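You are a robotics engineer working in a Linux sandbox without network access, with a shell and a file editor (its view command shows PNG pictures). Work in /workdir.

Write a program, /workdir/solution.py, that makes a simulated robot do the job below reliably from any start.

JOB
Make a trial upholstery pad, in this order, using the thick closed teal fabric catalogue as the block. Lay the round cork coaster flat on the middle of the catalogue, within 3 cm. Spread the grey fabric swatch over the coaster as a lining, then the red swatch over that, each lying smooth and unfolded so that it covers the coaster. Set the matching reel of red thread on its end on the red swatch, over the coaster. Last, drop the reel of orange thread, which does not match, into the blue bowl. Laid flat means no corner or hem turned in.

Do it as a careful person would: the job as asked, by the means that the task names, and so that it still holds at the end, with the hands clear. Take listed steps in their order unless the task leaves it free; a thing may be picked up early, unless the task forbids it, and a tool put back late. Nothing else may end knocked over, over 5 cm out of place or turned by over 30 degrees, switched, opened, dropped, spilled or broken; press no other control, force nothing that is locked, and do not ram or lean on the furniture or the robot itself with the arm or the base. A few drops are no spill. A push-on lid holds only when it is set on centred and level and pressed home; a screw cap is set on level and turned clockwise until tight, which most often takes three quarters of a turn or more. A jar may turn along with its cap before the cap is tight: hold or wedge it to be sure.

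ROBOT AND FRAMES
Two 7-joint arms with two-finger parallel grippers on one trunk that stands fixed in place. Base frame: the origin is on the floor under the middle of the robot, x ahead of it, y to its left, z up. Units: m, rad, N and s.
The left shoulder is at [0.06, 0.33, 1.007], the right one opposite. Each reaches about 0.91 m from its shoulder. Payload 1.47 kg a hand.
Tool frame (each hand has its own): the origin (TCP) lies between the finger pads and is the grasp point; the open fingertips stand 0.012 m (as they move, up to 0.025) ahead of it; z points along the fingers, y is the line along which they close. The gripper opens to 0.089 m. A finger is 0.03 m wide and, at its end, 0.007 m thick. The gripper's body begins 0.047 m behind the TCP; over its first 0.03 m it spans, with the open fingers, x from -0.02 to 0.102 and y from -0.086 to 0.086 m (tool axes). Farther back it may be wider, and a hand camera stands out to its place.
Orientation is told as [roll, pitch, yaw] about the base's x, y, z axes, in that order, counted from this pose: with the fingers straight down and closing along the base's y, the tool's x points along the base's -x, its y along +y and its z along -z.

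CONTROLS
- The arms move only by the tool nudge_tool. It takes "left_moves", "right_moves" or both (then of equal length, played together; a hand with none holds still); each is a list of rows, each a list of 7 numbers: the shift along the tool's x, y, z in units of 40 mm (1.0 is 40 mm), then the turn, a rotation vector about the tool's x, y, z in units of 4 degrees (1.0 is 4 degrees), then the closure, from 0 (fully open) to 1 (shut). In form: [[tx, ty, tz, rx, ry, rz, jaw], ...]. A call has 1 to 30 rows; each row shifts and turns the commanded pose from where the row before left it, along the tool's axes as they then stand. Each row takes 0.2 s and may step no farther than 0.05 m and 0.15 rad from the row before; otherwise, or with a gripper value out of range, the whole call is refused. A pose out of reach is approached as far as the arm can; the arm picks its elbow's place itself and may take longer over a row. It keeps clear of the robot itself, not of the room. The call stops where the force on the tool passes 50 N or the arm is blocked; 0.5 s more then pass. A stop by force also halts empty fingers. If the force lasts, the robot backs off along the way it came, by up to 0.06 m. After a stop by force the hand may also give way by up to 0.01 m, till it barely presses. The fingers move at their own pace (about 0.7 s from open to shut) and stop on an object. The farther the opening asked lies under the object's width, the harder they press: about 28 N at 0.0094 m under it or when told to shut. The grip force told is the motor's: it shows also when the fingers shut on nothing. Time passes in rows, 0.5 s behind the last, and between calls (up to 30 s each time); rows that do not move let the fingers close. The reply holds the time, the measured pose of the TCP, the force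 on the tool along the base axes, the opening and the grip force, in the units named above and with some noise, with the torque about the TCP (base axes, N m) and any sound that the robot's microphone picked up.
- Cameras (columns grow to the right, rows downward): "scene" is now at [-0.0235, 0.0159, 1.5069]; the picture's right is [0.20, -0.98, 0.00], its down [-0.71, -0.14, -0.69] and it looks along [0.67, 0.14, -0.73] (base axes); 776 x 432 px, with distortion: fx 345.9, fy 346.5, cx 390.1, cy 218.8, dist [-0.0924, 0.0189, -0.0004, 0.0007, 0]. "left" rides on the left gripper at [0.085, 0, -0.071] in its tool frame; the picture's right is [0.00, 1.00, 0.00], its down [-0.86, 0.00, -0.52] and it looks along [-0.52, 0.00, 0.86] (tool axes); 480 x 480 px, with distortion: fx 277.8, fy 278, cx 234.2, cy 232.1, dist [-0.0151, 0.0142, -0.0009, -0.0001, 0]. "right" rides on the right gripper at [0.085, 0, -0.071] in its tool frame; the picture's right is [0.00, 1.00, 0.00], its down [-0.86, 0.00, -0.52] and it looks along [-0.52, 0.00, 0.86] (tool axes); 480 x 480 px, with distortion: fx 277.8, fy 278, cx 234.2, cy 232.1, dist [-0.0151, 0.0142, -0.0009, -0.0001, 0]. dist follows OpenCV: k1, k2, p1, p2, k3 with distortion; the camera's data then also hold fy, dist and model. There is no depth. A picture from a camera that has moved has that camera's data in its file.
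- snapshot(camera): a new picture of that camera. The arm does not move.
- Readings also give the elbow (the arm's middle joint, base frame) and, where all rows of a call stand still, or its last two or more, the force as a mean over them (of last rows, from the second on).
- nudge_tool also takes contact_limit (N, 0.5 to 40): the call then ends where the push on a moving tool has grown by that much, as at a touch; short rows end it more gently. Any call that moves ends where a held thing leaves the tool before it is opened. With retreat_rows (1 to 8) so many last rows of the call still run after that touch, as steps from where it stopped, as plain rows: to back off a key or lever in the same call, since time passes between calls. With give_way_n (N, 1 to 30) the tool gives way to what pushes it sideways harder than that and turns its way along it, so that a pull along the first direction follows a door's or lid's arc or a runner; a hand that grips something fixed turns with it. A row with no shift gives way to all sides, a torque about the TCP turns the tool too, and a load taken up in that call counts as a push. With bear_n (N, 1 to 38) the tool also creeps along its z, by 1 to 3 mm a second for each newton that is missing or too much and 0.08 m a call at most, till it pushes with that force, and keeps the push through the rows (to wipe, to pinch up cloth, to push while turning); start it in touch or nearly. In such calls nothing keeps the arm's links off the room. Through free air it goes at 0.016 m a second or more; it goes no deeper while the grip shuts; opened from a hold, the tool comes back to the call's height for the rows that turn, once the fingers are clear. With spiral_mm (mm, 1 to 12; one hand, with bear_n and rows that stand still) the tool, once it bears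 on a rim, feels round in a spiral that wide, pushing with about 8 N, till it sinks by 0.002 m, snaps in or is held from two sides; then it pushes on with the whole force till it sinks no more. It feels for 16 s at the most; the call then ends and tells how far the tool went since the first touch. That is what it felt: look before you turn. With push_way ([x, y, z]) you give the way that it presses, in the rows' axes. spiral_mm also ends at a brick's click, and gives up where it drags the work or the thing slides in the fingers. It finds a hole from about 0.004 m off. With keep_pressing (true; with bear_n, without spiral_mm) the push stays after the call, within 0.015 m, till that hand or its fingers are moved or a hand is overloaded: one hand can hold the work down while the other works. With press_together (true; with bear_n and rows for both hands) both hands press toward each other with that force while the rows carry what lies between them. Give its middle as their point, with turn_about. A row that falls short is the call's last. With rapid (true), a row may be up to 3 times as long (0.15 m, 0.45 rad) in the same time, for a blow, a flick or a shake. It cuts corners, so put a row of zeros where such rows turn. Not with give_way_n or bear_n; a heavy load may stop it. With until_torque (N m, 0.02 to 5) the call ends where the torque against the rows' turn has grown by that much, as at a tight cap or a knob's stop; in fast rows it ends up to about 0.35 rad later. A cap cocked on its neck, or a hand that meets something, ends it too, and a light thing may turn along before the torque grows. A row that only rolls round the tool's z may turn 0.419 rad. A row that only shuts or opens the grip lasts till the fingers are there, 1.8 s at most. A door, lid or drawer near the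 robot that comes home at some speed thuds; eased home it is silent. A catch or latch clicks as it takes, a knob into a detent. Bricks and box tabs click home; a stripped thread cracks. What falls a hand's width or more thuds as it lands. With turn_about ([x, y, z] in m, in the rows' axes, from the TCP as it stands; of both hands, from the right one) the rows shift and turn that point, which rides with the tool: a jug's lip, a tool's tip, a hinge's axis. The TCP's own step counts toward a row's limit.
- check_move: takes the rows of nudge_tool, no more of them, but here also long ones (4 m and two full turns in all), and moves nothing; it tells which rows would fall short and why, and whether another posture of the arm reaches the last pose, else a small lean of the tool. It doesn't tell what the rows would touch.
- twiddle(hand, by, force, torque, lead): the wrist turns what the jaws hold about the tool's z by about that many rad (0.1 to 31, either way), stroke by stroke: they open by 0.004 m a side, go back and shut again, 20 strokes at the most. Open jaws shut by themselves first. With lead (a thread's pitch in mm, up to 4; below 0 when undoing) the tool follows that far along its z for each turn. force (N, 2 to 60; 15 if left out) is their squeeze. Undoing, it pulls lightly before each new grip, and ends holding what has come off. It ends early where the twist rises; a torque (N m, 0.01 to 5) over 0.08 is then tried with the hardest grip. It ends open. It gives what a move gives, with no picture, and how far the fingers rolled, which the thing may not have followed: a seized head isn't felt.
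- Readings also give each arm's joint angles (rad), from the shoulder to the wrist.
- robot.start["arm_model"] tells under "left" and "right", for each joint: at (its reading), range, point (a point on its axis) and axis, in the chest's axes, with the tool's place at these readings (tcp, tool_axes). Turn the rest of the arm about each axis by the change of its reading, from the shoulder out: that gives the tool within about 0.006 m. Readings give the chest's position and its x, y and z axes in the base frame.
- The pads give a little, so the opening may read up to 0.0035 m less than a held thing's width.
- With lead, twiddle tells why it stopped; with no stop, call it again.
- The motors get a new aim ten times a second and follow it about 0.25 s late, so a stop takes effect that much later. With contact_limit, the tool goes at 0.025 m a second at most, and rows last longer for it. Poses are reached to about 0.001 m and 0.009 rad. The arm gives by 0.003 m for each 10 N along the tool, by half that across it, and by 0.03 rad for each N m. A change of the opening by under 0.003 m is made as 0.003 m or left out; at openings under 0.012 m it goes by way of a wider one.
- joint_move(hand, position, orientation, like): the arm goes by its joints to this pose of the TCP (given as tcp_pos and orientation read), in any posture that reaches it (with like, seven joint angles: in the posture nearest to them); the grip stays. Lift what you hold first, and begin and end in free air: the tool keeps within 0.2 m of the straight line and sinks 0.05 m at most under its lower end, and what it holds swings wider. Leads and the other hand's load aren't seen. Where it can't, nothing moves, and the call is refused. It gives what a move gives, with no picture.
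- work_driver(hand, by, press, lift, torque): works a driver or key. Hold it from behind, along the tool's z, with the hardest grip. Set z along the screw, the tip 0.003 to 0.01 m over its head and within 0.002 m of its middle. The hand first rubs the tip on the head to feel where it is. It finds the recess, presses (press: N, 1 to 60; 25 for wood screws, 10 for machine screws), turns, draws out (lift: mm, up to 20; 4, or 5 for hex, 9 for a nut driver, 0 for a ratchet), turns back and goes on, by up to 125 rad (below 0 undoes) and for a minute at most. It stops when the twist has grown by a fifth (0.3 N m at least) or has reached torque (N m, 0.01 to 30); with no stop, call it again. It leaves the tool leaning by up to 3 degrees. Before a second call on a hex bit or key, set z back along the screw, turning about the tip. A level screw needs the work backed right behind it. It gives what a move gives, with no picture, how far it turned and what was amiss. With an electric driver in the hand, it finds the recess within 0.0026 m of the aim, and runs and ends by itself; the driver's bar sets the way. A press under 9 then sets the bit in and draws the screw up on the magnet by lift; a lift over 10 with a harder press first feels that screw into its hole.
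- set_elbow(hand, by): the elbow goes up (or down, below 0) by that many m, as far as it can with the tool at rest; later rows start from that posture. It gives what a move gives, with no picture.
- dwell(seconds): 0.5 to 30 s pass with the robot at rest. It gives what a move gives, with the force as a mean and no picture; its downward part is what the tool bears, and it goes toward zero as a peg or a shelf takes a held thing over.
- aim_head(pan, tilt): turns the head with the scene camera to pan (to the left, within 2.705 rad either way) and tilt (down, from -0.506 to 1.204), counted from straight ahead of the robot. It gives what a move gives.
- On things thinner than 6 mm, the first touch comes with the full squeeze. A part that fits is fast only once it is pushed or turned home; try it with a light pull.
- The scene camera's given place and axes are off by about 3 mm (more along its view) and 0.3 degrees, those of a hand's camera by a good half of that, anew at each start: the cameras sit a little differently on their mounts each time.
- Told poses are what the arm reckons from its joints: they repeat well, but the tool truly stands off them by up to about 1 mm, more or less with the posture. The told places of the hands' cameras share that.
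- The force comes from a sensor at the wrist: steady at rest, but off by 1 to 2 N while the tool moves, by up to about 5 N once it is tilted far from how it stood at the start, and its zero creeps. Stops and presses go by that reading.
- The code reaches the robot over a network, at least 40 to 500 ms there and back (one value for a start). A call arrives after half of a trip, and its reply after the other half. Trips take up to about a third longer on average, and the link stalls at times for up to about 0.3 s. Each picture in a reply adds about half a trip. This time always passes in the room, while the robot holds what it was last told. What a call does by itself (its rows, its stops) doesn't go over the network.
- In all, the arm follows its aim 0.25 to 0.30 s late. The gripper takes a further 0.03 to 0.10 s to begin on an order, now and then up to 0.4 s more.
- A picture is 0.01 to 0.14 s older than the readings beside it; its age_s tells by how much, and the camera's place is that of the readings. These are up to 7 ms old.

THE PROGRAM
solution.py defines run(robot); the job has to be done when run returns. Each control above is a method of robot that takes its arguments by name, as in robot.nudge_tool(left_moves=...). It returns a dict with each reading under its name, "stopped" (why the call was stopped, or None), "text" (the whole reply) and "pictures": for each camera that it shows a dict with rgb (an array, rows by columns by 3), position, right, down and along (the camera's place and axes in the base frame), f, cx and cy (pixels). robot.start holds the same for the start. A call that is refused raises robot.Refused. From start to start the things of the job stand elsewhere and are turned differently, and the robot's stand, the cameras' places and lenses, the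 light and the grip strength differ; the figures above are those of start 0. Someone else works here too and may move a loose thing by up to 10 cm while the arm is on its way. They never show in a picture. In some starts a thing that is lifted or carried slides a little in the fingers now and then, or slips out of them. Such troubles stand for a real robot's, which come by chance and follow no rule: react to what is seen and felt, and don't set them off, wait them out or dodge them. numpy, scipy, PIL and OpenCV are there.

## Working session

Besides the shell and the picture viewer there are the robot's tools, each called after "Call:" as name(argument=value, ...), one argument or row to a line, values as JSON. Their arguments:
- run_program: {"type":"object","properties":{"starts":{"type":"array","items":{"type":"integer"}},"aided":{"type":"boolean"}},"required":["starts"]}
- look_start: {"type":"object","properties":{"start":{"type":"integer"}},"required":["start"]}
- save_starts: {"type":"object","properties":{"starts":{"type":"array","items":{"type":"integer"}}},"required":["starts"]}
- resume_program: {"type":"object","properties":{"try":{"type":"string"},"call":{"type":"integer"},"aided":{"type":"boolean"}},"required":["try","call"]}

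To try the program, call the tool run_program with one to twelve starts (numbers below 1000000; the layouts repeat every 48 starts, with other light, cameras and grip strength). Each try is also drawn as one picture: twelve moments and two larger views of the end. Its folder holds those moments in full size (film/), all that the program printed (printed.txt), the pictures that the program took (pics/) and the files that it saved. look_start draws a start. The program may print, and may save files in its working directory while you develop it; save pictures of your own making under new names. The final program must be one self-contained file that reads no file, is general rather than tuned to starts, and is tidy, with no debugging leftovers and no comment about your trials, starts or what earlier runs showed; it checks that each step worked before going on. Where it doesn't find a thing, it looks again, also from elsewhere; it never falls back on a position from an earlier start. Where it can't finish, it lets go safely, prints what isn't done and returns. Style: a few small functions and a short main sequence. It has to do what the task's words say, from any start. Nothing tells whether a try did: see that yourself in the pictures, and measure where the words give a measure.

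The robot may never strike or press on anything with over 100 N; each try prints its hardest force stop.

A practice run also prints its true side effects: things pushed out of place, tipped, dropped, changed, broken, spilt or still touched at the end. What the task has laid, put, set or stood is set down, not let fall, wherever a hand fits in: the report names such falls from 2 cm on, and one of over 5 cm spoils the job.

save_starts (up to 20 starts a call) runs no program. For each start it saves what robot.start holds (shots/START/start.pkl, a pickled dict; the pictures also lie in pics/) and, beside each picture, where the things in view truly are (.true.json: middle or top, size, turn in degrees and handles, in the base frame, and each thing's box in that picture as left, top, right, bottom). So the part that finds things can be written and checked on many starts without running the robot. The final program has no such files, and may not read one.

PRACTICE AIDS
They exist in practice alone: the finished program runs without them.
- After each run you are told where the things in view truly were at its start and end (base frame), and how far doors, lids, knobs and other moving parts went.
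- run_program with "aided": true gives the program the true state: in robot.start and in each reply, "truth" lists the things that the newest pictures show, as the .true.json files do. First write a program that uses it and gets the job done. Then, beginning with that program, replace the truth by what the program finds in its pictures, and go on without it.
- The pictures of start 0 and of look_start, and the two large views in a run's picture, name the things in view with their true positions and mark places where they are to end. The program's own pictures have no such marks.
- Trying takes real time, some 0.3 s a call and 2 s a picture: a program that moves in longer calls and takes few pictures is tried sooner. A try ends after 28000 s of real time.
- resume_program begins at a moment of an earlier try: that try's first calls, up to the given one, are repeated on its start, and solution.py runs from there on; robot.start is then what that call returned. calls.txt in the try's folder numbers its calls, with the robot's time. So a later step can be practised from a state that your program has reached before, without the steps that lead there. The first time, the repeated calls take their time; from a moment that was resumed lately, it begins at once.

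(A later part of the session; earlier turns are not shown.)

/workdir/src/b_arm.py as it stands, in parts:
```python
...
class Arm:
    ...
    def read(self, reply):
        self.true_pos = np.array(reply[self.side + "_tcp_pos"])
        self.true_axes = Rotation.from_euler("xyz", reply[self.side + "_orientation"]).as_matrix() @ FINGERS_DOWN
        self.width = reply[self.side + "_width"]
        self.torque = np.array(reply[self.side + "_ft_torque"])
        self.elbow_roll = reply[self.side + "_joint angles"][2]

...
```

```bash
cd /workdir && cat src/c_see.py
```

```text
# ---------------------------------------------------------------- seeing

# Log colour ratios (red/green, blue/green) relative to the table's wood, and their tolerances.
TINTS = {
    "wood": [(0.01, -0.03), (0.14, 0.09)],
    "cork": [(0.08, -0.10), (0.14, 0.13)],
    "teal": [(-0.50, 0.29), (0.19, 0.14)],
    "grey": [(-0.16, 0.29), (0.11, 0.10)],
    "white": [(-0.14, 0.23), (0.12, 0.11)],
    "red": [(0.64, -0.04), (0.24, 0.20)],
    "crimson": [(0.95, 0.07), (0.30, 0.25)],
    "thread": [(1.10, 0.10), (0.26, 0.25)],
    "orange": [(0.50, -0.58), (0.22, 0.25)],
    "warm": [(0.25, -0.30), (0.40, 0.35)],
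    "blue": [(-0.40, 0.50), (0.20, 0.10)],
}

# A patch of one colour at some height; outline gives the signed distance from its border.
Patch = namedtuple("Patch", "colour height outline band")
Thing = namedtuple("Thing", "name size height patches turns least_score toppled", defaults=[None])
Sighting = namedtuple("Sighting", "at turn score")


def disc(radius):
    return lambda x, y: np.hypot(x, y) - radius


def rectangle(length, width):
    return lambda x, y: np.maximum(abs(x) - length / 2, abs(y) - width / 2)


def corner(x, y):
    """The near left corner of the table, whose left edge runs along x."""
    return np.where(np.hypot(x, y) < 0.2, np.maximum(-x, y), np.inf)


SQUARE = rectangle(SWATCH, SWATCH)
WHITE_END = Patch("white", REEL_H, disc(REEL_R), 0.01)
HOLE = Patch("spot", REEL_H, disc(0.003), 0.008)
THREAD = rectangle(0.033, 0.025)
TABLE_CORNER = Thing("table corner", 0.4, 0, [Patch("wood", 0, corner, 0.02)], 80, 0.5)
CATALOGUE = Thing("catalogue", 0.22, BOOK_H, [Patch("teal", BOOK_H - 0.004, rectangle(*BOOK), 0.02)], 180, 0.45)
COASTER = Thing("coaster", 0.1, COASTER_H, [Patch("cork", COASTER_H, disc(COASTER_R), 0.025)], 0, 0.6)
GREY = Thing("grey swatch", SWATCH, 0.002, [Patch("grey", 0.002, SQUARE, 0.02)], 90, 0.7)
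RED = Thing("red swatch", SWATCH, 0.002, [Patch("red", 0.002, SQUARE, 0.02)], 90, 0.45)
BOWL = Thing("bowl", 0.13, BOWL_H, [Patch("blue", BOWL_H, disc(BOWL_R), 0.03)], 0, 0.45)
RED_REEL = Thing("red reel", 0.03, REEL_H, [WHITE_END, Patch("crimson", 0.01, disc(REEL_R), 0.012)], 0, 0.2,
                 Thing("red reel", 0.05, 2 * REEL_R, [Patch("thread", REEL_R, THREAD, 0.012)], 180, 0.42))
ORANGE_REEL = Thing("orange reel", 0.03, REEL_H, [Patch("orange", 0.01, disc(REEL_R), 0.012)], 0, 0.35,
                    Thing("orange reel", 0.05, 2 * REEL_R, [Patch("orange", REEL_R, THREAD, 0.012)], 180, 0.6))
RED_END = Thing("red reel", 0.03, REEL_H, [WHITE_END, HOLE], 0, 0.5)
ORANGE_END = Thing("orange reel", 0.01, REEL_H, [HOLE], 0, 0.65)


def blur(image, sigma):
    return cv2.GaussianBlur(image, (0, 0), sigma)


class View:
    """A picture in which things are found by laying their outlines over its colours.

    usual_wood is the table's colour as this camera renders it. What the picture does not show counts
    as fitting by the share unseen."""

    def __init__(self, picture, usual_wood, opening=None, unseen=0.0):
        self.camera, self.unseen = picture, unseen
        level = np.log(picture["rgb"].astype(np.float32) + 8)
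        smooth = blur(level, 0.7)
        self.colour = np.dstack([smooth[..., ::2] - smooth[..., 1:2], smooth[..., 1]])
        relative = self.colour - self.wood_here(usual_wood)
        self.tint, self.light = relative[..., :2], relative[..., 2]
        self.tint[(np.sort(picture["rgb"])[..., :2] > (110, 248)).all(axis=2)] = TINTS["white"][0]
        self.grain = (level[..., 1] - blur(level[..., 1], 2)) * np.exp(np.minimum(self.light + 0.3, 0))
        self.clear = np.ones_like(self.light) if opening is None else self.past_fingers(opening)

    def past_fingers(self, opening):
        """The pixels of a hand's camera that the hand itself does not hide."""
        row, column = np.indices(self.light.shape)
        aside = abs(column - self.camera["cx"])
        outer = 1300 * opening + np.interp(row, [250, 330, 380, 410], [28, 60, 125, 210])
        hidden = (row > 250) & (aside > 1080 * opening - 2) & (aside < outer) | (row > 420)
        return np.float32(~hidden)

    def commonest_colour(self, middle):
        """The colour that most of the table shows around a place, whatever the camera's cast."""
        x, y = grid(0.25, 0.015)
        pixels = self.pixels(middle + np.dstack([x, y, 0 * x]))
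        colour, clear = [cv2.remap(image, pixels, None, cv2.INTER_NEAREST) for image in (self.colour, self.clear)]
        samples = colour[clear > 0]
        alike = norm(samples[:, None, :2] - samples[:, :2], axis=2) < 0.06
        return np.median(samples[alike[alike.sum(axis=1).argmax()]], axis=0)

    def wood_here(self, usual):
        """The colour of the table in this light: that of the yellower pixels among those that are like it."""
        samples = self.colour.reshape(-1, 3)[::7]
        warm = samples[(abs(samples - usual) < [0.16, 0.18, 0.8]).all(axis=1)]
        if len(warm) < 500:
            return usual
        return np.median(warm[abs(warm[:, 1] - np.percentile(warm[:, 1], 20)) < 0.08], axis=0)

    def layer(self, colour):
        """How well each pixel fits a colour, from 0 to 1."""
        if colour == "spot":
            return np.clip((cv2.morphologyEx(self.light, cv2.MORPH_BLACKHAT, np.ones((15, 15))) - 0.15) / 0.4, 0, 1)
        tint = blur(self.tint, 1.2) if colour == "cork" else self.tint
        middle, tolerance = TINTS[colour]
        fit = np.clip(2.5 - 1.5 * norm((tint - middle) / tolerance, axis=2), 0, 1)
        if colour == "cork":
            speckle = np.sqrt(abs(cv2.cornerMinEigenVal(self.grain, 5, ksize=1)))
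            fit *= np.clip((speckle - 1.3 * np.percentile(speckle, 25) - 0.006) / 0.01, 0, 1)
        darkest = {"grey": -0.8, "white": -0.5}.get(colour, -2.5)
        return (fit * np.clip((self.light - darkest) / 0.2, 0, 1)).astype(np.float32)

    def pixels(self, points):
        cam = self.camera
        rays = (points - cam["position"]) @ np.array([cam["right"], cam["down"], cam["along"]]).T
        x, y = np.moveaxis(rays[..., :2] / np.maximum(rays[..., 2:], 1e-3), -1, 0)
        k1, k2, p1, p2, k3 = cam["dist"]
        r2 = np.minimum(x * x + y * y, 3.0)
        k = 1 + r2 * (k1 + r2 * (k2 + r2 * k3))
        u = cam["f"] * (x * k + 2 * p1 * x * y + p2 * (r2 + 2 * x * x)) + cam["cx"]
        v = cam["fy"] * (y * k + p1 * (r2 + 2 * y * y) + 2 * p2 * x * y) + cam["cy"]
        return np.dstack([u, v]).clip(-9, 9999).astype(np.float32)

    def plan(self, layer, middle, reach, cell):
        """Seen from above, on the level through middle: where a colour is, and where it is not."""
        both = (np.dstack([layer, 1 - layer]) - self.unseen) * self.clear[..., None]
        x, y = grid(reach, cell)
        pixels = self.pixels(middle + np.dstack([x, y, 0 * x]))
        return cv2.split(cv2.remap(both, pixels, None, cv2.INTER_LINEAR) + self.unseen)

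    def share(self, colour, middle, radius):
        """How much of a level disc shows a colour."""
        plan, _ = self.plan(self.layer(colour), middle, radius, 0.001)
        return plan[np.hypot(*grid(radius, 0.001)) < radius].mean()

    def match(self, thing, near, reach, turns, cell):
        """The best fit of a thing that stands on the level of near, within reach of it."""
        x, y = grid(reach, cell)
        scores = np.ones((len(turns), *x.shape)) * (np.hypot(x, y) <= reach)
        for patch in thing.patches:
            size = 0.65 * thing.size + patch.band
            u, v = grid(size, cell)
            plans = self.plan(self.layer(patch.colour), near + patch.height * UP, x.max() + u.max(), cell)
            for score, turn in zip(scores, turns):
                distance = patch.outline(u * np.cos(turn) + v * np.sin(turn), v * np.cos(turn) - u * np.sin(turn))
                for plan, side in zip(plans, (-1, 1)):
                    band = np.clip(side * distance / cell + 0.5, 0, 1) * (abs(distance) < patch.band)
                    cover = cv2.matchTemplate(plan, (band / band.sum()).astype(np.float32), cv2.TM_CCORR)
                    score *= cover
        k, i, j = np.unravel_index(scores.argmax(), scores.shape)
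        return Sighting(near + [x[i, j], y[i, j], 0], turns[k], scores[k, i, j])

    def find(self, thing, near, reach, facing=0.0):
        """A sighting of the thing within reach of near, or None."""
        turns = facing + rad(np.arange(-thing.turns / 2, thing.turns / 2 + 1, 5))
        rough = self.match(thing, near, reach, turns, 0.005 if thing.size > 0.1 else 0.002)
        turns = rough.turn + rad(np.arange(-4, 5) if thing.turns else [0])
        fine = self.match(thing, rough.at, 0.01, turns, 0.00125)
        return fine if fine.score >= thing.least_score else None


def grid(reach, cell):
    steps = np.arange(-round(reach / cell), round(reach / cell) + 1) * cell
    return np.meshgrid(steps, steps, indexing="ij")
```

```bash
cd /workdir && cat src/d_bench.py src/g_reels.py src/h_main.py
```

```text
# ---------------------------------------------------------------- keeping track of the table

def outline_of_hand(opening):
    """Points on the fingers, their linkage, the camera and the wrist, in the tool's frame."""
    half = opening / 2
    parts = [((-0.015, 0.015), half + 0.007, tip_ahead(opening)), ((-0.015, 0.015), half + 0.015, -0.01),
             ((-0.02, 0.02), half + 0.05, -0.045), ((-0.02, 0.102), 0.03, -0.047),
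             ((-0.06, -0.04), 0.04, -0.075), ((-0.06, 0.05), 0.04, -0.125), ((-0.13, 0.05), 0.05, -0.25)]
    return np.array([[x, y * k, z] for xs, y, z in parts for x in np.linspace(*xs, 5) for k in (-1, -0.5, 0.5, 1)])


class Bench:
    """The two arms at the table, and where each thing was last seen."""

    def __init__(self, robot):
        self.robot = robot
        self.arms = self.left, self.right = Arm(robot, "left"), Arm(robot, "right")
        self.ahead = robot.start["head pan, tilt"][0]
        self.seen, self.first_seen = {}, {}
        self.latest_view = None
        self.parked = set()
        self.misses, self.creases = [], []
        self.coaster_offset = np.zeros(3)

    def park(self, arm):
        if arm not in self.parked:
            arm.rise()
            arm.swing_round(self.ahead + arm.sign * rad(70))
            self.parked.add(arm)

    def bring(self, arm, target):
        """Have this arm alone over the table."""
        self.park(self.right if arm is self.left else self.left)
        if arm in self.parked or abs(arm.elbow_roll) > 0.6 or abs(arm.axes[2, 1]) > 0.5:
            if arm not in self.parked:
                arm.rise()
            arm.swing_round(arm.outward(target))
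            self.parked.discard(arm)

    def nearest_arm(self, point):
        return min(self.arms, key=lambda arm: gap(point, arm.shoulder))

    def outside(self, thing, points):
        """How far points lie outside a thing's outline, seen from above."""
        at, turn, _ = self.seen[thing.name]
        along, across = (points - at) @ heading(turn), (points - at) @ heading(turn + np.pi / 2)
        return thing.patches[0].outline(along, across)

    def over(self, thing, point, margin=0.0):
        return thing.name in self.seen and self.outside(thing, point) < margin

    def ground(self, point):
        """The place on the table or the catalogue that lies under a point."""
        return at_height(point, TABLE + BOOK_H * self.over(CATALOGUE, point))

    def footing(self, point):
        """The same, but on top of the finished pad where that is in the way."""
        return self.ground(point) + (COASTER_H + 0.002) * UP * self.over(COASTER, point, 0.012)

    def clearance(self, points, ignore=()):
        """The least distance of the points from the things that stand on the table."""
        things = [t for t in (CATALOGUE, BOWL, RED_REEL, ORANGE_REEL) if t.name in self.seen and t not in ignore]
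        return min((np.maximum(self.outside(t, points), points[:, 2] - self.seen[t.name].at[2] - t.height).min()
                    for t in things), default=1.0)

    def merit(self, arm, poses, opening, ignore=()):
        """Zero for poses that are well in range, natural and clear of everything; less otherwise."""
        points = np.vstack([pos + outline_of_hand(opening) @ axes.T for pos, axes in poses])
        twist = max(abs(arm.twist(*pose)) for pose in poses)
        slack = min(arm.slack(*pose) for pose in poses)
        return (min(slack - 0.03, 0) + 4 * min(slack, 0) + 3 * min(self.clearance(points, ignore) - 0.015, 0)
                - 0.005 * twist - 0.1 * max(twist - rad(100), 0))

    def note(self, view, thing, near, reach):
        """Find a thing in a view, on whatever it rests, and remember it."""
        reel = thing.name.endswith("reel")
        found = view.find(thing._replace(least_score=thing.least_score / 2), near, reach, self.ahead)
        if found:
            rest = self.footing(found.at) if reel else self.ground(found.at)
            found = view.find(thing, found.at if thing in (CATALOGUE, BOWL) else rest, 0.04, self.ahead)
        if found and 0.2 < gap(found.at, self.nearest_arm(found.at).shoulder) < (0.86 if reel else 0.95):
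            self.seen[thing.name] = found
            return found
        return thing.toppled and self.note(view, thing.toppled, near, reach)

    def expect(self, thing, place):
        """Remember where to look for a thing that has been handled."""
        self.seen[thing.name] = Sighting(self.ground(place), self.ahead, 0.0)

    def wood(self, picture, opening=None):
        """The table's colour in a wide picture of it."""
        return View(picture, np.zeros(3), opening).commonest_colour(at_height(0.7 * heading(self.ahead), TABLE))

    def view(self, arm, target, height):
        self.bring(arm, target)
        if arm.wood is None:
            arm.move(arm.view_pose(at_height(0.7 * heading(self.ahead), TABLE), 0.42))
            arm.wood = self.wood(arm.picture(), arm.width)
        arm.move(arm.view_pose(target, height))
        self.latest_view = arm.view()
        return self.latest_view

    def survey(self, things):
        """Look over the whole table with the head. Returns the things that were not found."""
        for arm in self.arms:
            self.park(arm)
        self.robot.aim_head(pan=self.ahead, tilt=0.85)
        picture = self.robot.snapshot(camera="scene")["pictures"]["scene"]
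        view = View(picture, self.wood(picture))
        middle = at_height(0.6 * heading(self.ahead), TABLE)
        return [thing for thing in things if not self.note(view, thing, middle, 0.7)]

    def scan(self, things):
        """Look for things with the hands' cameras, place by place. Returns those still missing."""
        for across, along in (0.3, 0.55), (0.2, 0.75), (0.0, 0.5), (-0.1, 0.75), (-0.3, 0.5), (-0.5, 0.6):
            if things:
                spot = at_height(along * heading(self.ahead) + across * heading(self.ahead + np.pi / 2), TABLE)
                view = self.view(self.nearest_arm(spot), spot, 0.42)
                things = [thing for thing in things if not self.note(view, thing, spot, 0.4)]
        return things

    def search(self, thing):
        if self.survey([thing]) and self.scan([thing]):
            raise Trouble(f"the {thing.name} is not to be found within reach")

    def where(self, thing):
        if thing.name not in self.seen:
            self.search(thing)
        return self.seen[thing.name].at

    def locate(self, thing, arm):
        """A fresh sighting from right above the thing. If the head is misled twice, the hands' cameras search."""
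        for attempt in range(6):
            last = self.where(thing)
            found = self.note(self.view(arm, last, 0.21 + thing.height + thing.size / 2), thing, last, 0.2)
            if found and gap(found.at, last) < 0.04:
                self.first_seen.setdefault(thing.name, found)
                return found
            if not found:
                del self.seen[thing.name]
                if attempt % 2:
                    self.scan([thing])
        raise Trouble(f"the {thing.name} cannot be made out")

    def glance(self, thing, arm):
        """Look past the fingers from close by. Returns how far the thing has been moved since it was last seen."""
        last = self.seen[thing.name]
        half_hidden = thing._replace(turns=min(thing.turns, 60), least_score=min(thing.least_score, 0.5))
        found = arm.view(unseen=0.5).find(half_hidden, last.at, 0.13, last.turn)
        if not found or gap(found.at, last.at) < 0.015:
            return np.zeros(3)
        self.seen[thing.name] = found
        return found.at - last.at

    def pad(self, arm):
        """The middle of the coaster's top, once it lies on the catalogue."""
        self.expect(COASTER, self.locate(CATALOGUE, arm).at + self.coaster_offset)
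        return self.where(COASTER) + COASTER_H * UP

    def free_hands(self, thing):
        """After a setback: set down whatever is still held, rise clear and note where the thing was left."""
        for arm in set(self.arms) - self.parked:
            self.expect(thing, arm.pos)
            with suppress(Setback):
                if arm.opening < 0.001 < arm.width:
                    arm.touch_down(arm.pos[2] - TABLE)
            with suppress(Setback):
                arm.let_go()


# ---------------------------------------------------------------- the reels

REEL_OPENING = 0.048
REEL_GRIP = 0.036                   # height of the grasp point over a reel's foot

# A way to take a reel. span lies between the jaws; the reel is to be set down on foot, with top
# pointing up and the hand at one of the twists.
Grip = namedtuple("Grip", "point axes span opening foot top twists", defaults=[UP, AZIMUTHS])


def ease(bench, arm, reel, pos, axes, opening=REEL_OPENING):
    """The merit of a pose at a reel; the hand should keep away from the tall things in the swatches' row."""
    hand = pos + outline_of_hand(opening) @ axes.T
    beyond = ((hand - bench.first_seen[RED.name].at) @ heading(bench.ahead)).max() + 0.1
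    return bench.merit(arm, [(pos, axes), (pos + 0.08 * UP, axes)], opening, [reel]) - 0.4 * max(beyond, 0)


def best_axes(bench, arm, reel, foot, lean, twists=AZIMUTHS):
    """The easiest way to have the hand at a standing reel, and its merit."""
    options = [aim(arm.outward(foot) + twist, lean) for twist in twists]
    merits = [ease(bench, arm, reel, foot + REEL_GRIP * UP, axes) for axes in options]
    return options[np.argmax(merits)], max(merits)


def choose_reel_grip(bench, reel, goal):
    """The arm and the hand's axes that suit both taking a standing reel and bringing it to the goal."""
    plans = []
    for arm, (rank, lean) in product(bench.arms, enumerate(rad([40, 30, 15]))):
        take, easy = best_axes(bench, arm, reel, bench.where(reel), lean)
        easy += best_axes(bench, arm, reel, goal, lean)[1]
        plans.append((easy - 0.01 * rank - 0.03 * gap(bench.where(reel), arm.shoulder), arm, take))
    return max(plans, key=lambda plan: plan[0])[1:]


def grasp(arm, grip):
    """Come down over a reel and shut on it. Returns the grip as made."""
    arm.move((grip.point + 0.04 * UP, grip.axes, grip.opening))
    if arm.move((grip.point, grip.axes), step=0.005, contact_limit=3):
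        arm.shift(0.003 * UP)
    if arm.pos[2] < grip.point[2] + 0.015:
        arm.grip(grip.span + 0.004)
        arm.grip(0)
    if not arm.holds(grip.span):
        raise Setback("the reel was missed")
    return grip._replace(point=arm.pos)


def upper_end(bench, arm, reel, lying):
    """Look at the near or the far end of a toppled reel. Returns the direction of the end that has the hole."""
    azimuth = arm.outward(lying.at) + wrap(lying.turn - arm.outward(lying.at), np.pi)
    looks = []
    for end, lean in (-heading(azimuth), rad(35)), (heading(azimuth), rad(20)):
        axes = aim(azimuth, lean)
        looks.append((end, lying.at + 0.14 * end + 0.22 * UP - axes @ CAMERA, axes))
    end, *pose = max(looks, key=lambda look: ease(bench, arm, reel, *look[1:]))
    arm.move(*arm.sweep((arm.pos + 0.03 * UP, arm.axes), pose))
    view = arm.view()
    hole, _ = view.plan(view.layer("spot"), lying.at + REEL_R * UP + REEL_H / 2 * end, 0.004, 0.001)
    return end if hole.max() > 0.5 else -end


def lying_grips(lying, top):
    """Ways to take a toppled reel that is to be stood up with top upward, if that is given.

    From far aslant, a quarter turn of the hand does that. From above, by its ends or by one flange,
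    the hand needs less room, but the reel stays lying; it is then laid across the arm's way."""
    def pose(way, lean, ahead):
        return lying.at + 0.027 * UP + ahead * heading(way), aim(way, rad(lean))

    from_above = [(0, 0.009), (0, -0.009), (25, 0.003), (25, -0.014), (50, -0.004)]
    for quarter, (lean, ahead) in product(range(4), from_above):
        span, twists = (REEL_H, [0.0]) if quarter % 2 else (2 * REEL_R, rad([-80, 80]))
        yield Grip(*pose(lying.turn + QUARTERS[quarter], lean, ahead), span, span + 0.014, lying.at, UP,
                   AZIMUTHS if top is None else twists)
    if top is not None:
        for aslant in pose(bearing(-top), 55, -0.012), pose(bearing(top), -30, 0.01):
            yield Grip(*aslant, 2 * REEL_R, 2 * REEL_R + 0.014, lying.at + REEL_R * UP - REEL_H / 2 * top, top)


def take_toppled_reel(bench, arm, reel, lying):
    """Use the grip that has the most room, best one that stands the reel up, but a different one after a miss."""
    def kind(grip):
        return grip.span, grip.top[2], *np.sign(grip.axes[:, 2].round(1))

    def merit(grip):
        detour = grip.top[2] * (0.12 if bench.over(COASTER, lying.at, -0.03) else 0.035)
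        missed = 0.04 * bench.misses.count(kind(grip))
        return ease(bench, arm, reel, grip.point, grip.axes, grip.opening) - detour - missed

    grip = max(lying_grips(lying, upper_end(bench, arm, reel, lying) if reel is RED_REEL else None), key=merit)
    bench.misses.append(kind(grip))
    arm.move(*arm.sweep((arm.pos + 0.02 * UP, arm.axes), (grip.point + 0.11 * UP, grip.axes)))
    grip = grasp(arm, grip)
    bench.misses.clear()
    return grip


def take_upturned_reel(bench, arm, reel, foot):
    """Take a reel that stands on its plain end; the red one so that a quarter turn lays it on its side."""
    axes, _ = best_axes(bench, arm, reel, foot, rad(55))
    back = -heading(attitude(axes)[0])
    grip = Grip(foot + REEL_GRIP * UP + 0.012 * back, axes, 2 * REEL_R, REEL_OPENING + 0.01, foot)
    if reel is RED_REEL:
        grip = grip._replace(foot=foot + REEL_H / 2 * UP - REEL_R * back, top=back)
    bench.bring(arm, foot)
    arm.move(*arm.sweep((arm.pos, arm.axes), (grip.point + 0.14 * UP, axes)))
    return grasp(arm, grip)


def take_reel(bench, arm, reel, end, axes):
    """Grip a reel, aiming by the end with the hole. Returns the grip, or None if it is not where it was."""
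    foot = bench.footing(bench.where(reel))
    bench.bring(arm, foot)
    hover = foot + (REEL_GRIP + 0.06) * UP - 0.04 * axes[:, 2]
    arm.move((at_height(hover, 0.95) - 0.03 * axes[:, 2], axes, REEL_OPENING), (hover, axes))
    view = arm.view()
    del bench.seen[reel.name]
    lying = bench.note(view, reel.toppled, foot, 0.1)
    standing = view.find(end, foot, 0.035) or lying and view.find(end, lying.at, 0.02)
    if lying and not (standing and standing.score > lying.score):
        return take_toppled_reel(bench, arm, reel, lying)
    if standing:
        bench.seen[reel.name] = standing
    if standing and gap(standing.at, foot) < 0.045:
        return grasp(arm, Grip(standing.at + REEL_GRIP * UP, axes, 2 * REEL_R, REEL_OPENING, standing.at))
    if gap(bench.where(reel), foot) < 0.012:
        return take_upturned_reel(bench, arm, reel, bench.where(reel))
    return None


def carry_reel(bench, arm, reel, goal, grip):
    """Bring the reel's foot to just above the goal, over the things on the way."""
    foot, top = grip.axes.T @ (grip.foot - grip.point), grip.axes.T @ grip.top
    for twists in grip.twists, AZIMUTHS:
        axes, _ = best_axes(bench, arm, reel, goal, np.arctan2(top[0], -top[2]), twists)
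        end = goal - axes @ foot
        if arm.slack(end, axes) > 0:
            break
    outline = np.vstack([outline_of_hand(arm.width), foot])
    for height in max(end[2], arm.pos[2]) + np.arange(0.018, 0.15, 0.02):
        way = arm.sweep((at_height(arm.pos, height), arm.axes), (at_height(end, height), axes))
        points = [pos + outline @ turned.T for _, (pos, turned, _) in arm.rows(way, 0.04) if pos[2] > height - 1e-6]
        if bench.clearance(np.vstack(points), [reel]) > 0.015:
            break
    arm.move(*way, (end + 0.018 * UP, axes), step=0.015)


def stand_reel(bench, reel):
    """Stand the red reel on the pad."""
    arm, axes = choose_reel_grip(bench, reel, bench.footing(bench.where(COASTER)))
    goal = bench.footing(bench.pad(arm))
    standing = bench.latest_view.find(RED_END, goal, 0.02)
    if standing:
        bench.seen[reel.name] = standing
        return True
    grip = take_reel(bench, arm, reel, RED_END, axes)
    if grip:
        carry_reel(bench, arm, reel, goal, grip)
        moved = bench.glance(CATALOGUE, arm)
        arm.shift(moved, step=0.015)
        arm.touch_down(0.035)
        bench.expect(reel, goal + moved)
        arm.let_go()
    return False


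def in_bowl(view, bowl):
    """Whether something of the warm colours of the orange reel shows through the bowl's mouth."""
    return view.share("warm", bowl + BOWL_H * UP, BOWL_R - 0.012) > 0.022


def drop_reel(bench, reel):
    """Lower the orange reel into the bowl's mouth and let it go."""
    arm, axes = choose_reel_grip(bench, reel, bench.where(BOWL) + BOWL_H * UP)
    bowl = bench.locate(BOWL, arm).at
    if in_bowl(bench.latest_view, bowl):
        return True
    grip = take_reel(bench, arm, reel, ORANGE_END, axes)
    if grip:
        carry_reel(bench, arm, reel, bowl + BOWL_H * UP, grip)
        arm.shift(bench.glance(BOWL, arm), step=0.015)
        arm.touch_down(arm.pos[2] - (TABLE + BOWL_H - 0.055 + arm.width + 0.035 * arm.axes[2, 0]))
        bench.expect(reel, arm.pos)
        arm.let_go()
    return False


# ---------------------------------------------------------------- the job

# Each step looks first and returns True if it sees its work done; else it does one round of work.
STEPS = [("lay the coaster on the catalogue", lay_coaster, COASTER),
         ("spread the grey swatch", spread, GREY),
         ("spread the red swatch", spread, RED),
         ("stand the red reel on the pad", stand_reel, RED_REEL),
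         ("drop the orange reel into the bowl", drop_reel, ORANGE_REEL)]


def persist(bench, step, thing):
    for _ in range(16):
        try:
            if step(bench, thing):
                return
        except (Setback, bench.robot.Refused):
            bench.free_hands(thing)
    raise Trouble(f"the {thing.name} does not come to its place")


def run(robot):
    bench, to_do = Bench(robot), list(STEPS)
    try:
        bench.scan(bench.survey([CATALOGUE, COASTER, GREY, RED, RED_REEL, ORANGE_REEL, BOWL]))
        while to_do:
            persist(bench, *to_do[0][1:])
            del to_do[0]
    except (Trouble, Setback, robot.Refused) as trouble:
        print(f"Stopped: {trouble}. Not done: {'; '.join(name for name, *_ in to_do)}.")
    for arm in bench.arms:
        with suppress(Setback, robot.Refused):
            bench.park(arm)
```

```bash
cd /workdir && cat src/e_coaster.py src/f_cloth.py; cat /tmp/cast3.py; cat build.sh; ls dev tools; ls runs 2>/dev/null | tail -5; ls
```

```text
# ---------------------------------------------------------------- the coaster

PUSH_OPENING = 0.06
SCOOP_SLOPE = rad(38)


def find_table_corner(bench, arm):
    """The table's near left corner, from a wide look that a closer one bears out."""
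    ahead, left = heading(bench.ahead), heading(bench.ahead + np.pi / 2)
    on_table = np.array([at_height(bench.locate(COASTER, arm).at, TABLE), bench.where(CATALOGUE)])
    for aside in (0.12, 0.25, 0.0, 0.4):
        spot = on_table[0] - 0.1 * ahead + aside * left
        wide = bench.view(arm, spot, 0.42).find(TABLE_CORNER, spot, 0.3, bench.ahead)
        if wide and ((on_table - wide.at) @ heading(wide.turn + np.pi / 2) < 0).all():
            inside = wide.at + 0.1 * heading(wide.turn) - 0.05 * heading(wide.turn + np.pi / 2)
            close = bench.view(arm, inside, 0.3).find(TABLE_CORNER, wide.at, 0.1, bench.ahead)
            if close and close.score > 0.65 and gap(close.at, wide.at) < 0.03:
                return close
    raise Trouble("the table's edge cannot be made out")


def push_poses(arm, start, end):
    """Where the hand begins and ends to slide the coaster, cradled between the open fingertips."""
    way = heading(bearing(end - start))
    axes = aim(arm.outward(start) + wrap(bearing(way) - arm.outward(start), np.pi))
    behind = np.sqrt(COASTER_R ** 2 - PUSH_OPENING ** 2 / 4) + 0.015
    return [tips_at(place - behind * way, axes, PUSH_OPENING) for place in (start - 0.01 * way, end)]


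def push_coaster(arm, start, end):
    """Feel for the surface behind the coaster, see that it still lies there, and slide it along by its rim."""
    (first, axes), (last, _) = push_poses(arm, start, end)
    way = heading(bearing(end - start))
    arm.move((first + 0.07 * UP, axes, PUSH_OPENING), (first + 0.04 * UP, axes))
    touched = arm.touch_down(0.044, force=3.0)
    level = arm.pos[2] + 0.001 if touched else first[2] + 0.0025
    if level > first[2] + 0.005:
        raise Setback("the fingers came down on something")
    arm.move(*[(at_height(first + ahead * way, level), axes) for ahead in (0.0, 0.01)], step=0.008)
    view = arm.view()
    by_fingertips = [start + COASTER_H * UP - 0.028 * way + aside * axes[:, 1] for aside in (-0.02, 0.02)]
    if min(view.share("cork", spot, 0.008) for spot in by_fingertips) < 0.5:
        raise Setback("the coaster has been moved")
    arm.move((at_height(last, level), axes), step=0.008)
    arm.shift(-0.005 * way)
    arm.shift(0.1 * UP)


def drag_coaster(arm, start, way):
    """Draw the coaster some way along by fingertips on its top, where there is no room behind it."""
    pos, axes = tips_at(at_height(start - 0.01 * way, TABLE + BOOK_H + 0.015), aim(arm.outward(start)), 0.02)
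    arm.move((pos + 0.04 * UP, axes, 0.02), (pos, axes))
    if arm.touch_down(BOOK_H + 0.012):
        arm.bear_down(7.0, (arm.pos + 0.075 * way, axes))
    arm.shift(0.1 * UP)


def slide_towards_edge(bench, arm, start, edge):
    """Push the coaster out over the left edge, or else get it clear of what is in the way. Returns its new place."""
    ahead, left = heading(edge.turn), heading(edge.turn + np.pi / 2)
    spots = [edge.at + along * ahead - 0.02 * left for along in np.arange(0.06, 0.2, 0.01)]

    def merit(end):
        squeeze = min(bench.clearance(np.linspace(start, end, 12)) - COASTER_R - 0.003, 0)
        return 10 * squeeze + bench.merit(arm, push_poses(arm, start, end), PUSH_OPENING) - 0.1 * gap(end, spots[2])

    end = max(spots, key=merit)
    if merit(end) > -0.04:
        push_coaster(arm, start, end)
    else:
        end = max((start + 0.03 * heading(angle) for angle in AZIMUTHS),
                  key=lambda place: bench.clearance(place[None]) - 0.7 * gap(place, spots[2]))
        drag_coaster(arm, start, heading(bearing(end - start)))
    return end


def scoop_pose(centre, azimuth, tilt, opening, drop=0.0):
    """The pose in which the lower finger bears the rim of a coaster that is tilted about its far edge."""
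    way = heading(azimuth)
    rim = centre + COASTER_R * way + 2 * COASTER_R * (np.sin(tilt) * UP - np.cos(tilt) * way) - drop * UP
    axes = aim(azimuth, np.pi / 2 - SCOOP_SLOPE, np.pi / 2)
    upper_side = axes[:, 1] * np.sign(axes[2, 1])
    return rim + upper_side * opening / 2 - axes[:, 2] * (tip_ahead(opening) - 0.02), axes, opening


def scoop_coaster(arm, centre, azimuth):
    """Get a finger under the overhanging rim, tilt the coaster up and shut on it."""
    under, axes, opening = scoop_pose(centre, azimuth, 0, 0.05, drop=0.006)
    outside = under - 0.045 * heading(azimuth)
    arm.swing(outside + 0.12 * UP, axes)
    arm.move((outside, axes, opening), step=0.02)
    arm.move((under, axes), step=0.005, contact_limit=4)
    arm.move(*[scoop_pose(centre, azimuth, tilt, opening) for tilt in np.linspace(0, SCOOP_SLOPE, 5)], step=0.006)
    arm.move(*[scoop_pose(centre, azimuth, SCOOP_SLOPE, width) for width in np.linspace(opening, COASTER_H, 9)[1:]])
    arm.grip(0)
    return arm.holds(COASTER_H)


def set_coaster_down(arm, centre, azimuth):
    """Rest the far edge, open, lower the near rim on the lower finger and draw it out."""
    arm.move(scoop_pose(centre, azimuth, SCOOP_SLOPE, COASTER_H, drop=-0.001)[:2], step=0.004, contact_limit=2)
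    arm.move(*[scoop_pose(centre, azimuth, SCOOP_SLOPE, width) for width in np.linspace(0.015, 0.055, 5)],
             *[scoop_pose(centre, azimuth, tilt, 0.055) for tilt in rad([30, 24, 18, 13])], step=0.006)
    arm.shift(-0.03 * heading(azimuth), step=0.004)


def carry_coaster(bench, arm, centre, edge):
    inward = edge.turn - np.pi / 2
    if scoop_coaster(arm, centre, inward + rad(10)):
        azimuth = inward + rad(35)
        goal = bench.ground(bench.where(CATALOGUE)) - 0.006 * heading(azimuth)
        lifted = arm.pos + (BOOK_H + 0.015) * UP + 0.04 * heading(inward)
        arm.move((lifted, arm.axes), scoop_pose(goal, azimuth, SCOOP_SLOPE, COASTER_H, drop=-0.015)[:2], step=0.015)
        moved = bench.glance(CATALOGUE, arm)
        arm.shift(moved, step=0.015)
        set_coaster_down(arm, goal + moved, azimuth)
        bench.expect(COASTER, goal + moved)
    else:
        arm.move((arm.pos - 0.04 * heading(inward), arm.axes, 0.05), step=0.01)
    arm.shift(0.14 * UP)
    arm.grip(OPEN)


def lay_coaster(bench, coaster):
    """Slide the coaster out over the table's edge, where it can be gripped, and lay it on the catalogue."""
    arm = bench.left
    book = bench.locate(CATALOGUE, arm).at
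    if TABLE_CORNER.name not in bench.seen:
        bench.seen[TABLE_CORNER.name] = find_table_corner(bench, arm)
    edge = bench.seen[TABLE_CORNER.name]
    place = bench.locate(coaster, arm).at
    if gap(place, book) < 0.015:
        bench.coaster_offset = at_height(place - book, 0)
        return True
    if (edge.at - place) @ heading(edge.turn + np.pi / 2) < 0.026:
        carry_coaster(bench, arm, place, edge)
    elif place[2] > TABLE:
        push_coaster(arm, place, bench.ground(book))
        bench.expect(coaster, book)
    else:
        bench.expect(coaster, slide_towards_edge(bench, arm, place, edge))
    return False


# ---------------------------------------------------------------- the swatches

PINCH_OPENING = 0.027
PINCH_OFFSET = 0.04                 # from the swatch's middle towards one hem
PINCH_LEAN = rad(35)
PINCH_FORCE = 8.0
SPRING_BACK = 0.006                 # the opening pleat pushes the swatch back by this much
# The fingertips' way when draping: along the pull from the goal's middle, and above it.
DRAPE = [(-0.1, 0.15), (-0.1, 0.115), (-0.08, 0.09), (-0.04, 0.075), (-0.0125, 0.065),
         (0.014, 0.047), (0.03, 0.023), (0.037, 0.006)]

# A hand at the hem that lies along way from the middle, leaning to one side of that way.
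Pinch = namedtuple("Pinch", "arm side middle way")


def pinch_pose(pinch, along=PINCH_OFFSET, above=0.0):
    axes = aim(pinch.way - pinch.side * np.pi / 2, PINCH_LEAN)
    return tips_at(pinch.middle + along * heading(pinch.way) + above * UP, axes, 0.0)


def find_hem(view, thing, near, way):
    """Where a swatch's middle would be, told only by the hem that lies along way from it."""
    half = thing.patches[0]._replace(outline=lambda x, y: np.where(x > 0.015, SQUARE(x, y), np.inf))
    return view.find(thing._replace(patches=[half], least_score=0.5), near, 0.05, way)


def lies_open(view, thing, swatch):
    """Whether a swatch has its full width and reaches into all four corners of its square."""
    x, y = grid(0.1, 0.001)
    colour, _ = view.plan(view.layer(thing.patches[0].colour), swatch.at + 0.002 * UP, 0.1, 0.001)
    along = np.array([x * np.cos(way) + y * np.sin(way) for way in swatch.turn + QUARTERS])
    cloth = along[:, blur(colour * (along.max(axis=0) < SWATCH / 2), 2) > 0.45]
    return all((cloth[k] + cloth[k - 1] > SWATCH - 0.02).any() and np.ptp(cloth[k]) > SWATCH - 0.009 for k in range(4))


def ease_of_taking(bench, pinch):
    on_book = [CATALOGUE] if pinch.middle[2] > TABLE else []
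    return bench.merit(pinch.arm, [pinch_pose(pinch), pinch_pose(pinch, 0.0, 0.15)], PINCH_OPENING, on_book)


def choose_pinches(bench, arms, thing, hems, goal):
    """How to take a swatch by one of its hems, and how to lay it square with the catalogue."""
    def taking(pinch):
        spot = pinch.middle + PINCH_OFFSET * heading(pinch.way)
        on_an_edge = abs(bench.outside(CATALOGUE, spot)) < 0.025
        on_both = thing is GREY and bench.over(RED, spot, 0.02)
        creased = sum(gap(spot, crease) < 0.03 for crease in bench.creases)
        return ease_of_taking(bench, pinch) - on_an_edge - on_both - 0.12 * creased

    def laying(pinch):
        poses = [pinch_pose(pinch, *DRAPE[i]) for i in (1, -1)]
        free_hem = pinch.middle + np.array([0.12 * heading(pinch.way + rad(k)) for k in (150, 165, 180, 195, 210)])
        brushing = max(0.02 - bench.clearance(free_hem, [CATALOGUE]), 0)
        return bench.merit(pinch.arm, poses, PINCH_OPENING, [CATALOGUE]) - brushing

    plans = []
    for arm, side, hem in product(arms, (1, -1), hems):
        take = Pinch(arm, side, hem.at, hem.turn)
        lay = max((Pinch(arm, side, goal, way) for way in bench.seen[CATALOGUE.name].turn + QUARTERS), key=laying)
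        plans.append((taking(take) + laying(lay) + 0.3 * hem.score, take, lay))
    return max(plans, key=lambda plan: plan[0])[1:]


def reach_for_hem(pinch):
    arm, clear = pinch.arm, TABLE + BOOK_H + 0.018 - pinch.middle[2]
    arm.move((*pinch_pose(pinch, above=clear + 0.05), PINCH_OPENING), pinch_pose(pinch, above=clear))
    arm.press_evenly(clear + 0.012, PINCH_FORCE)


def peel_off(pinch):
    """Lift the pleat until the swatch hangs free."""
    pinch.arm.move(pinch_pose(pinch, -0.01, 0.15), step=0.02)


def pinch_up(pinch):
    arm = pinch.arm
    arm.bear_down(PINCH_FORCE, *[(arm.pos, arm.axes, 0.0)] * 4)
    if arm.width < 0.0014:
        raise Setback("too little cloth was pinched")
    peel_off(pinch)


def drape(pinch):
    """Land the free hem first, trail it until it is straight and lay the swatch over the pinch's middle."""
    pinch.arm.move(pinch_pose(pinch, *DRAPE[0]), step=0.02)
    pinch.arm.move(*[pinch_pose(pinch, *point) for point in DRAPE[1:]], step=0.01)


def drape_over_coaster(bench, thing, pinch):
    """Drape, and peel the swatch off again as long as it lies askew. Returns whether it lies well."""
    arm = pinch.arm
    arm.move(pinch_pose(pinch, *DRAPE[0]), step=0.02)
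    correction = bench.glance(CATALOGUE, arm)
    goal = bench.ground(pinch.middle + correction) + SPRING_BACK * heading(pinch.way)
    for tolerance in 0.005, 0.006, 0.008, 0.011:
        pinch = pinch._replace(middle=pinch.middle + correction)
        drape(pinch)
        lying = find_hem(arm.view(unseen=0.5), thing._replace(turns=30), goal, pinch.way + np.pi)
        if lying and lying.score > 0.53 and gap(lying.at, goal) < tolerance:
            return True
        peel_off(pinch)
        if not lying:
            break
        correction = goal - lying.at
    return False


def release_and_pat(arm):
    """Let the pleat go and press it flat."""
    place = arm.pos
    arm.move(*[(place, arm.axes, opening) for opening in (0.013, 0.02, 0.03, 0.04)])
    arm.shift(0.03 * UP, step=0.02)
    arm.grip(0)
    arm.move((place + 0.009 * UP, arm.axes))
    arm.touch_down(0.03, force=4.0)
    arm.move((arm.pos + 0.02 * UP, arm.axes), (arm.pos + 0.1 * UP, arm.axes, OPEN))


def four_hems(swatch):
    return [swatch._replace(turn=swatch.turn + quarter) for quarter in QUARTERS]


def true_hems(view, thing, swatch):
    """The hems of a swatch that is not flat, without the one opposite the clearest, which may be a fold."""
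    hems = [find_hem(view, thing, hem.at, hem.turn) or hem._replace(score=0.0) for hem in four_hems(swatch)]
    clearest = np.argmax([hem.score for hem in hems])
    return [hems[clearest - k] for k in (0, 1, 3)]


def layer_below(thing):
    """The step that comes before spreading this swatch, and what it lays."""
    return (lay_coaster, COASTER) if thing is GREY else (spread, GREY)


def choose_jutting_pinch(bench, arm, thing, swatch):
    """A pinch that has both fingertips on the swatch where it juts out over the layer below."""
    view, cell = bench.latest_view, 0.002
    x, y = grid(0.11, cell)
    points = swatch.at + np.dstack([x, y, 0 * x])
    cloth = blur(view.plan(view.layer(thing.patches[0].colour), swatch.at, 0.11, cell)[0], 1) > 0.5
    cloth &= bench.outside(thing, points) < 0
    beyond_book = bench.outside(CATALOGUE, points)
    room = np.min([cell * cv2.distanceTransform(np.uint8(cloth), cv2.DIST_L2, 3),
                   bench.outside(layer_below(thing)[1], points), np.maximum(-beyond_book, beyond_book - 0.025)], axis=0)
    plans = []
    for azimuth in AZIMUTHS:
        finger = np.round((PINCH_OPENING / 2 + 0.003) / cell * heading(azimuth + np.pi / 2)[:2]).astype(int)
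        fit = np.min([np.roll(room, k * finger, (0, 1)) for k in (-1, 0, 1)], axis=0)
        spot = bench.ground(points.reshape(-1, 3)[fit.argmax()])
        way = bearing(spot - swatch.at)
        pinch = Pinch(arm, wrap(way - azimuth) / (np.pi / 2), spot - PINCH_OFFSET * heading(way), way)
        plans.append((5 * min(fit.max(), 0.015) + ease_of_taking(bench, pinch), pinch))
    return max(plans, key=lambda plan: plan[0])[1]


def put_back(bench, thing, pinch):
    """Lay the held swatch in its old place, and see that the layer below has stayed."""
    pinch = pinch._replace(middle=bench.first_seen[thing.name].at)
    drape(pinch)
    release_and_pat(pinch.arm)
    bench.expect(thing, pinch.middle)
    bench.creases.append(pinch.middle + PINCH_OFFSET * heading(pinch.way))
    persist(bench, *layer_below(thing))


def spread(bench, thing):
    """Lay a swatch flat over the coaster. One that lies badly there goes back to its old place first."""
    bench.where(thing)
    arm = choose_pinches(bench, bench.arms, thing, four_hems(bench.seen[thing.name]), bench.where(COASTER))[0].arm
    goal = bench.pad(arm)
    handled = thing.name in bench.first_seen
    swatch = bench.locate(thing._replace(least_score=0.3) if handled else thing, arm)
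    flat = lies_open(bench.latest_view, thing, swatch)
    centred = bench.over(thing, goal, 0.001 - COASTER_R)
    if flat and centred and bench.latest_view.share("cork", goal, COASTER_R) < 0.02:
        return True
    if bench.over(layer_below(thing)[1], swatch.at, SWATCH / 2):
        take, lay = choose_jutting_pinch(bench, arm, thing, swatch), None
        reach_for_hem(take)
    else:
        level = flat and abs(bench.outside(CATALOGUE, swatch.at)) > 0.06
        hems = four_hems(swatch) if level else true_hems(bench.latest_view, thing, swatch)
        take, lay = choose_pinches(bench, [arm], thing, hems, goal)
        reach_for_hem(take)
        if level and bench.glance(thing, arm).any():
            raise Setback(f"the {thing.name} has been moved")
    pinch_up(take)
    if lay and drape_over_coaster(bench, thing, lay):
        release_and_pat(arm)
        bench.expect(thing, goal)
    else:
        put_back(bench, thing, take)
    return False
import sys; sys.path.insert(0,'/workdir/tools')
from lib import *
import pickle, types
from multiprocessing import Pool
O=types.ModuleType('O'); exec(''.join(open(f).read() for f in sorted(glob.glob('/tmp/src_v10/*.py'))),O.__dict__)
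def load(f):
    p={k:(np.array(v) if isinstance(v,list) else v) for k,v in json.load(open(f)).items()}; p['rgb']=np.ascontiguousarray(cv2.imread(f[:-5]+'.png')[...,::-1]); return p
def one(r):
    fs=[f for f in sorted(glob.glob(f'/workdir/runs/{r}/pics/*.json')) if not os.path.basename(f).startswith('000')]
    sc=load([f for f in fs if 'scene' in f][0]); ahead=S.bearing(sc['along']); mid=S.at_height(0.7*S.heading(ahead),0.75)
    out=[]
    for cam in 'scene','left','right':
        c=[f for f in fs if cam in f]
        if not c: continue
        p=load(c[0]); v=S.View(p,np.zeros(3),None if cam=='scene' else 0.0888)
        try: w=v.commonest_colour(mid)
        except Exception as e: w=np.full(3,np.nan)
        out.append((r,cam,w,O.View.wood(v.colour.reshape(-1,3)[::7]),v.wood_here(w)))
    return out
with Pool(6) as P: R=sum(P.map(one,runs('074','075','076','077')),[])
for cam in 'scene','left','right':
    D=np.array([x[2]-x[3] for x in R if x[1]==cam]); E=np.array([x[4]-x[3] for x in R if x[1]==cam])
    print(cam,np.nanpercentile(D,[0,5,50,95,100],axis=0).T.round(2).tolist(), np.nanpercentile(E,[0,5,50,95,100],axis=0).T.round(2).tolist())
for x in R:
    if not abs(x[2]-x[3])[:2].max()<0.06: print(x)
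#!/bin/bash
# build.sh dev [extra.py] | final
cd /workdir
if [ "$1" = dev ]; then cat src/*.py $2 dev/harness.py > solution.py; else cat src/*.py > solution.py; fi
python3 -c "import ast;ast.parse(open('solution.py').read())"
dev:
cloth_only.py
collect.py
e1.py
e2.py
e3.py
e4.py
e5.py
e6.py
e7.py
e8.py
force_back.py
harness.py
inject.py
lib.py
s1.py
x1.py
x10.py
x11.py
x2.py
x3.py
x4.py
x5.py
x6.py
x7.py
x8.py
x9.py
y1.py
y2.py
y3.py
y4.py
y5.py
y6.py
y7.py

tools:
bias.py
cam.py
cloth.py
data.py
drapes.py
drapeset.py
ed.py
endt.py
evalsee.py
hang.py
hang2.py
hang3.py
hem.py
hemnew.py
hemturn.py
inj.sh
lib.py
liftstat.py
mont.py
openck.py
pads.py
pick.py
pinches.py
plancheck.py
stats.py
stats2.py
stats3.py
story.sh
strip.py
tint.py
top.py
truth.py
two.sh
verdict.sh
views.py
vs.py
077_start271
077_start272
077_start273
077_start274
077_start275
build.sh
dev
pics
runs
shots
solution.py
src
start0
tools
view
```

```bash
cd /workdir && python3 - <<'E'
import re
p='src/c_see.py'; s=open(p).read()
s=s.replace('''        """The colour that most of the table shows around a place, whatever the camera's cast."""''','''        """The table's colour around a place, whatever the camera's cast: the commonest of the yellower ones."""''')
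s=s.replace('''        samples = colour[clear > 0]
''','''        samples = colour[clear > 0]
        samples = samples[samples[:, 1] <= np.percentile(samples[:, 1], 35)]
''')
open(p,'w').write(s)
E
cat tools/lib.py; python3 /tmp/cast3.py
```

```text
import sys,glob,re; sys.path.insert(0,'/workdir/tools')
from views import *
import types
S=types.ModuleType('S'); exec(''.join(open(f).read() for f in sorted(glob.glob('/workdir/src/*.py'))),S.__dict__)
np.set_printoptions(precision=3,suppress=True,linewidth=200)
def log(run): return open(f'/workdir/runs/{run}/log.txt').read().split('\n')
def runs(*pats): return [d.split('/')[-1] for p in pats for d in sorted(glob.glob(f'/workdir/runs/{p}*'))]
def width_at(L,n):
    w=0.0888
    for l in L:
        m=re.match(r'\[\s*(\d+) .* w ([\d.]+) F',l)
        if m and int(m[1])<n: w=float(m[2])
    return w
def phase_at(L,n):
    ph=''
    for l in L:
        m=re.match(r'\[\s*(\d+) .*>> (\w+)',l)
        if m and int(m[1])<n: ph=m[2]
    return ph
def truth(V,n,name):
    for v in sorted(V,key=lambda v:abs(v[0]-n)):
        ts=[t for t in v[3] if t['name']==name and 'centre' in t]
        if ts: return ts

_views=views
def views(run):
    L=log(run); return [(n,cam,p,tr,None if cam=='scene' else width_at(L,n)) for n,cam,p,tr,w in _views(run)]
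import json,os,cv2
def pic(run,n):
    f=glob.glob(f'/workdir/runs/{run}/pics/{n:03d}_*.json')[0]
    p={k:(np.array(v) if isinstance(v,list) else v) for k,v in json.load(open(f)).items()}; p['rgb']=cv2.imread(f[:-5]+'.png')[...,::-1]
    return p
def pics(run): return sorted({int(os.path.basename(f)[:3]) for f in glob.glob(f'/workdir/runs/{run}/pics/*.png')})
scene [[-0.01, 0.0, 0.01, 0.02, 0.02], [-0.04, -0.03, -0.02, -0.01, 0.0], [-0.08, -0.06, 0.02, 0.12, 0.16]] [[-0.0, 0.0, 0.0, 0.0, 0.01], [-0.0, -0.0, -0.0, 0.0, 0.0], [-0.04, -0.02, -0.01, -0.0, 0.0]]
left [[-0.5, 0.0, 0.01, 0.02, 0.02], [-0.03, -0.03, -0.02, -0.01, 0.26], [-0.13, -0.07, -0.03, 0.0, 0.24]] [[-0.52, -0.0, -0.0, 0.0, 0.0], [-0.0, -0.0, 0.0, 0.0, 0.3], [-0.0, -0.0, 0.0, 0.0, 0.34]]
right [[-0.02, -0.0, 0.01, 0.02, 0.02], [-0.02, -0.02, -0.01, 0.0, 0.01], [-0.12, -0.08, -0.04, 0.01, 0.12]] [[-0.01, -0.0, -0.0, 0.0, 0.02], [-0.01, -0.0, 0.0, 0.0, 0.0], [-0.03, -0.01, 0.0, 0.0, 0.03]]
('077_start273', 'left', array([-0.319, -0.036,  5.337], dtype=float32), array([ 0.18, -0.3 ,  5.1 ]), array([-0.34 , -0.003,  5.445], dtype=float32))
```

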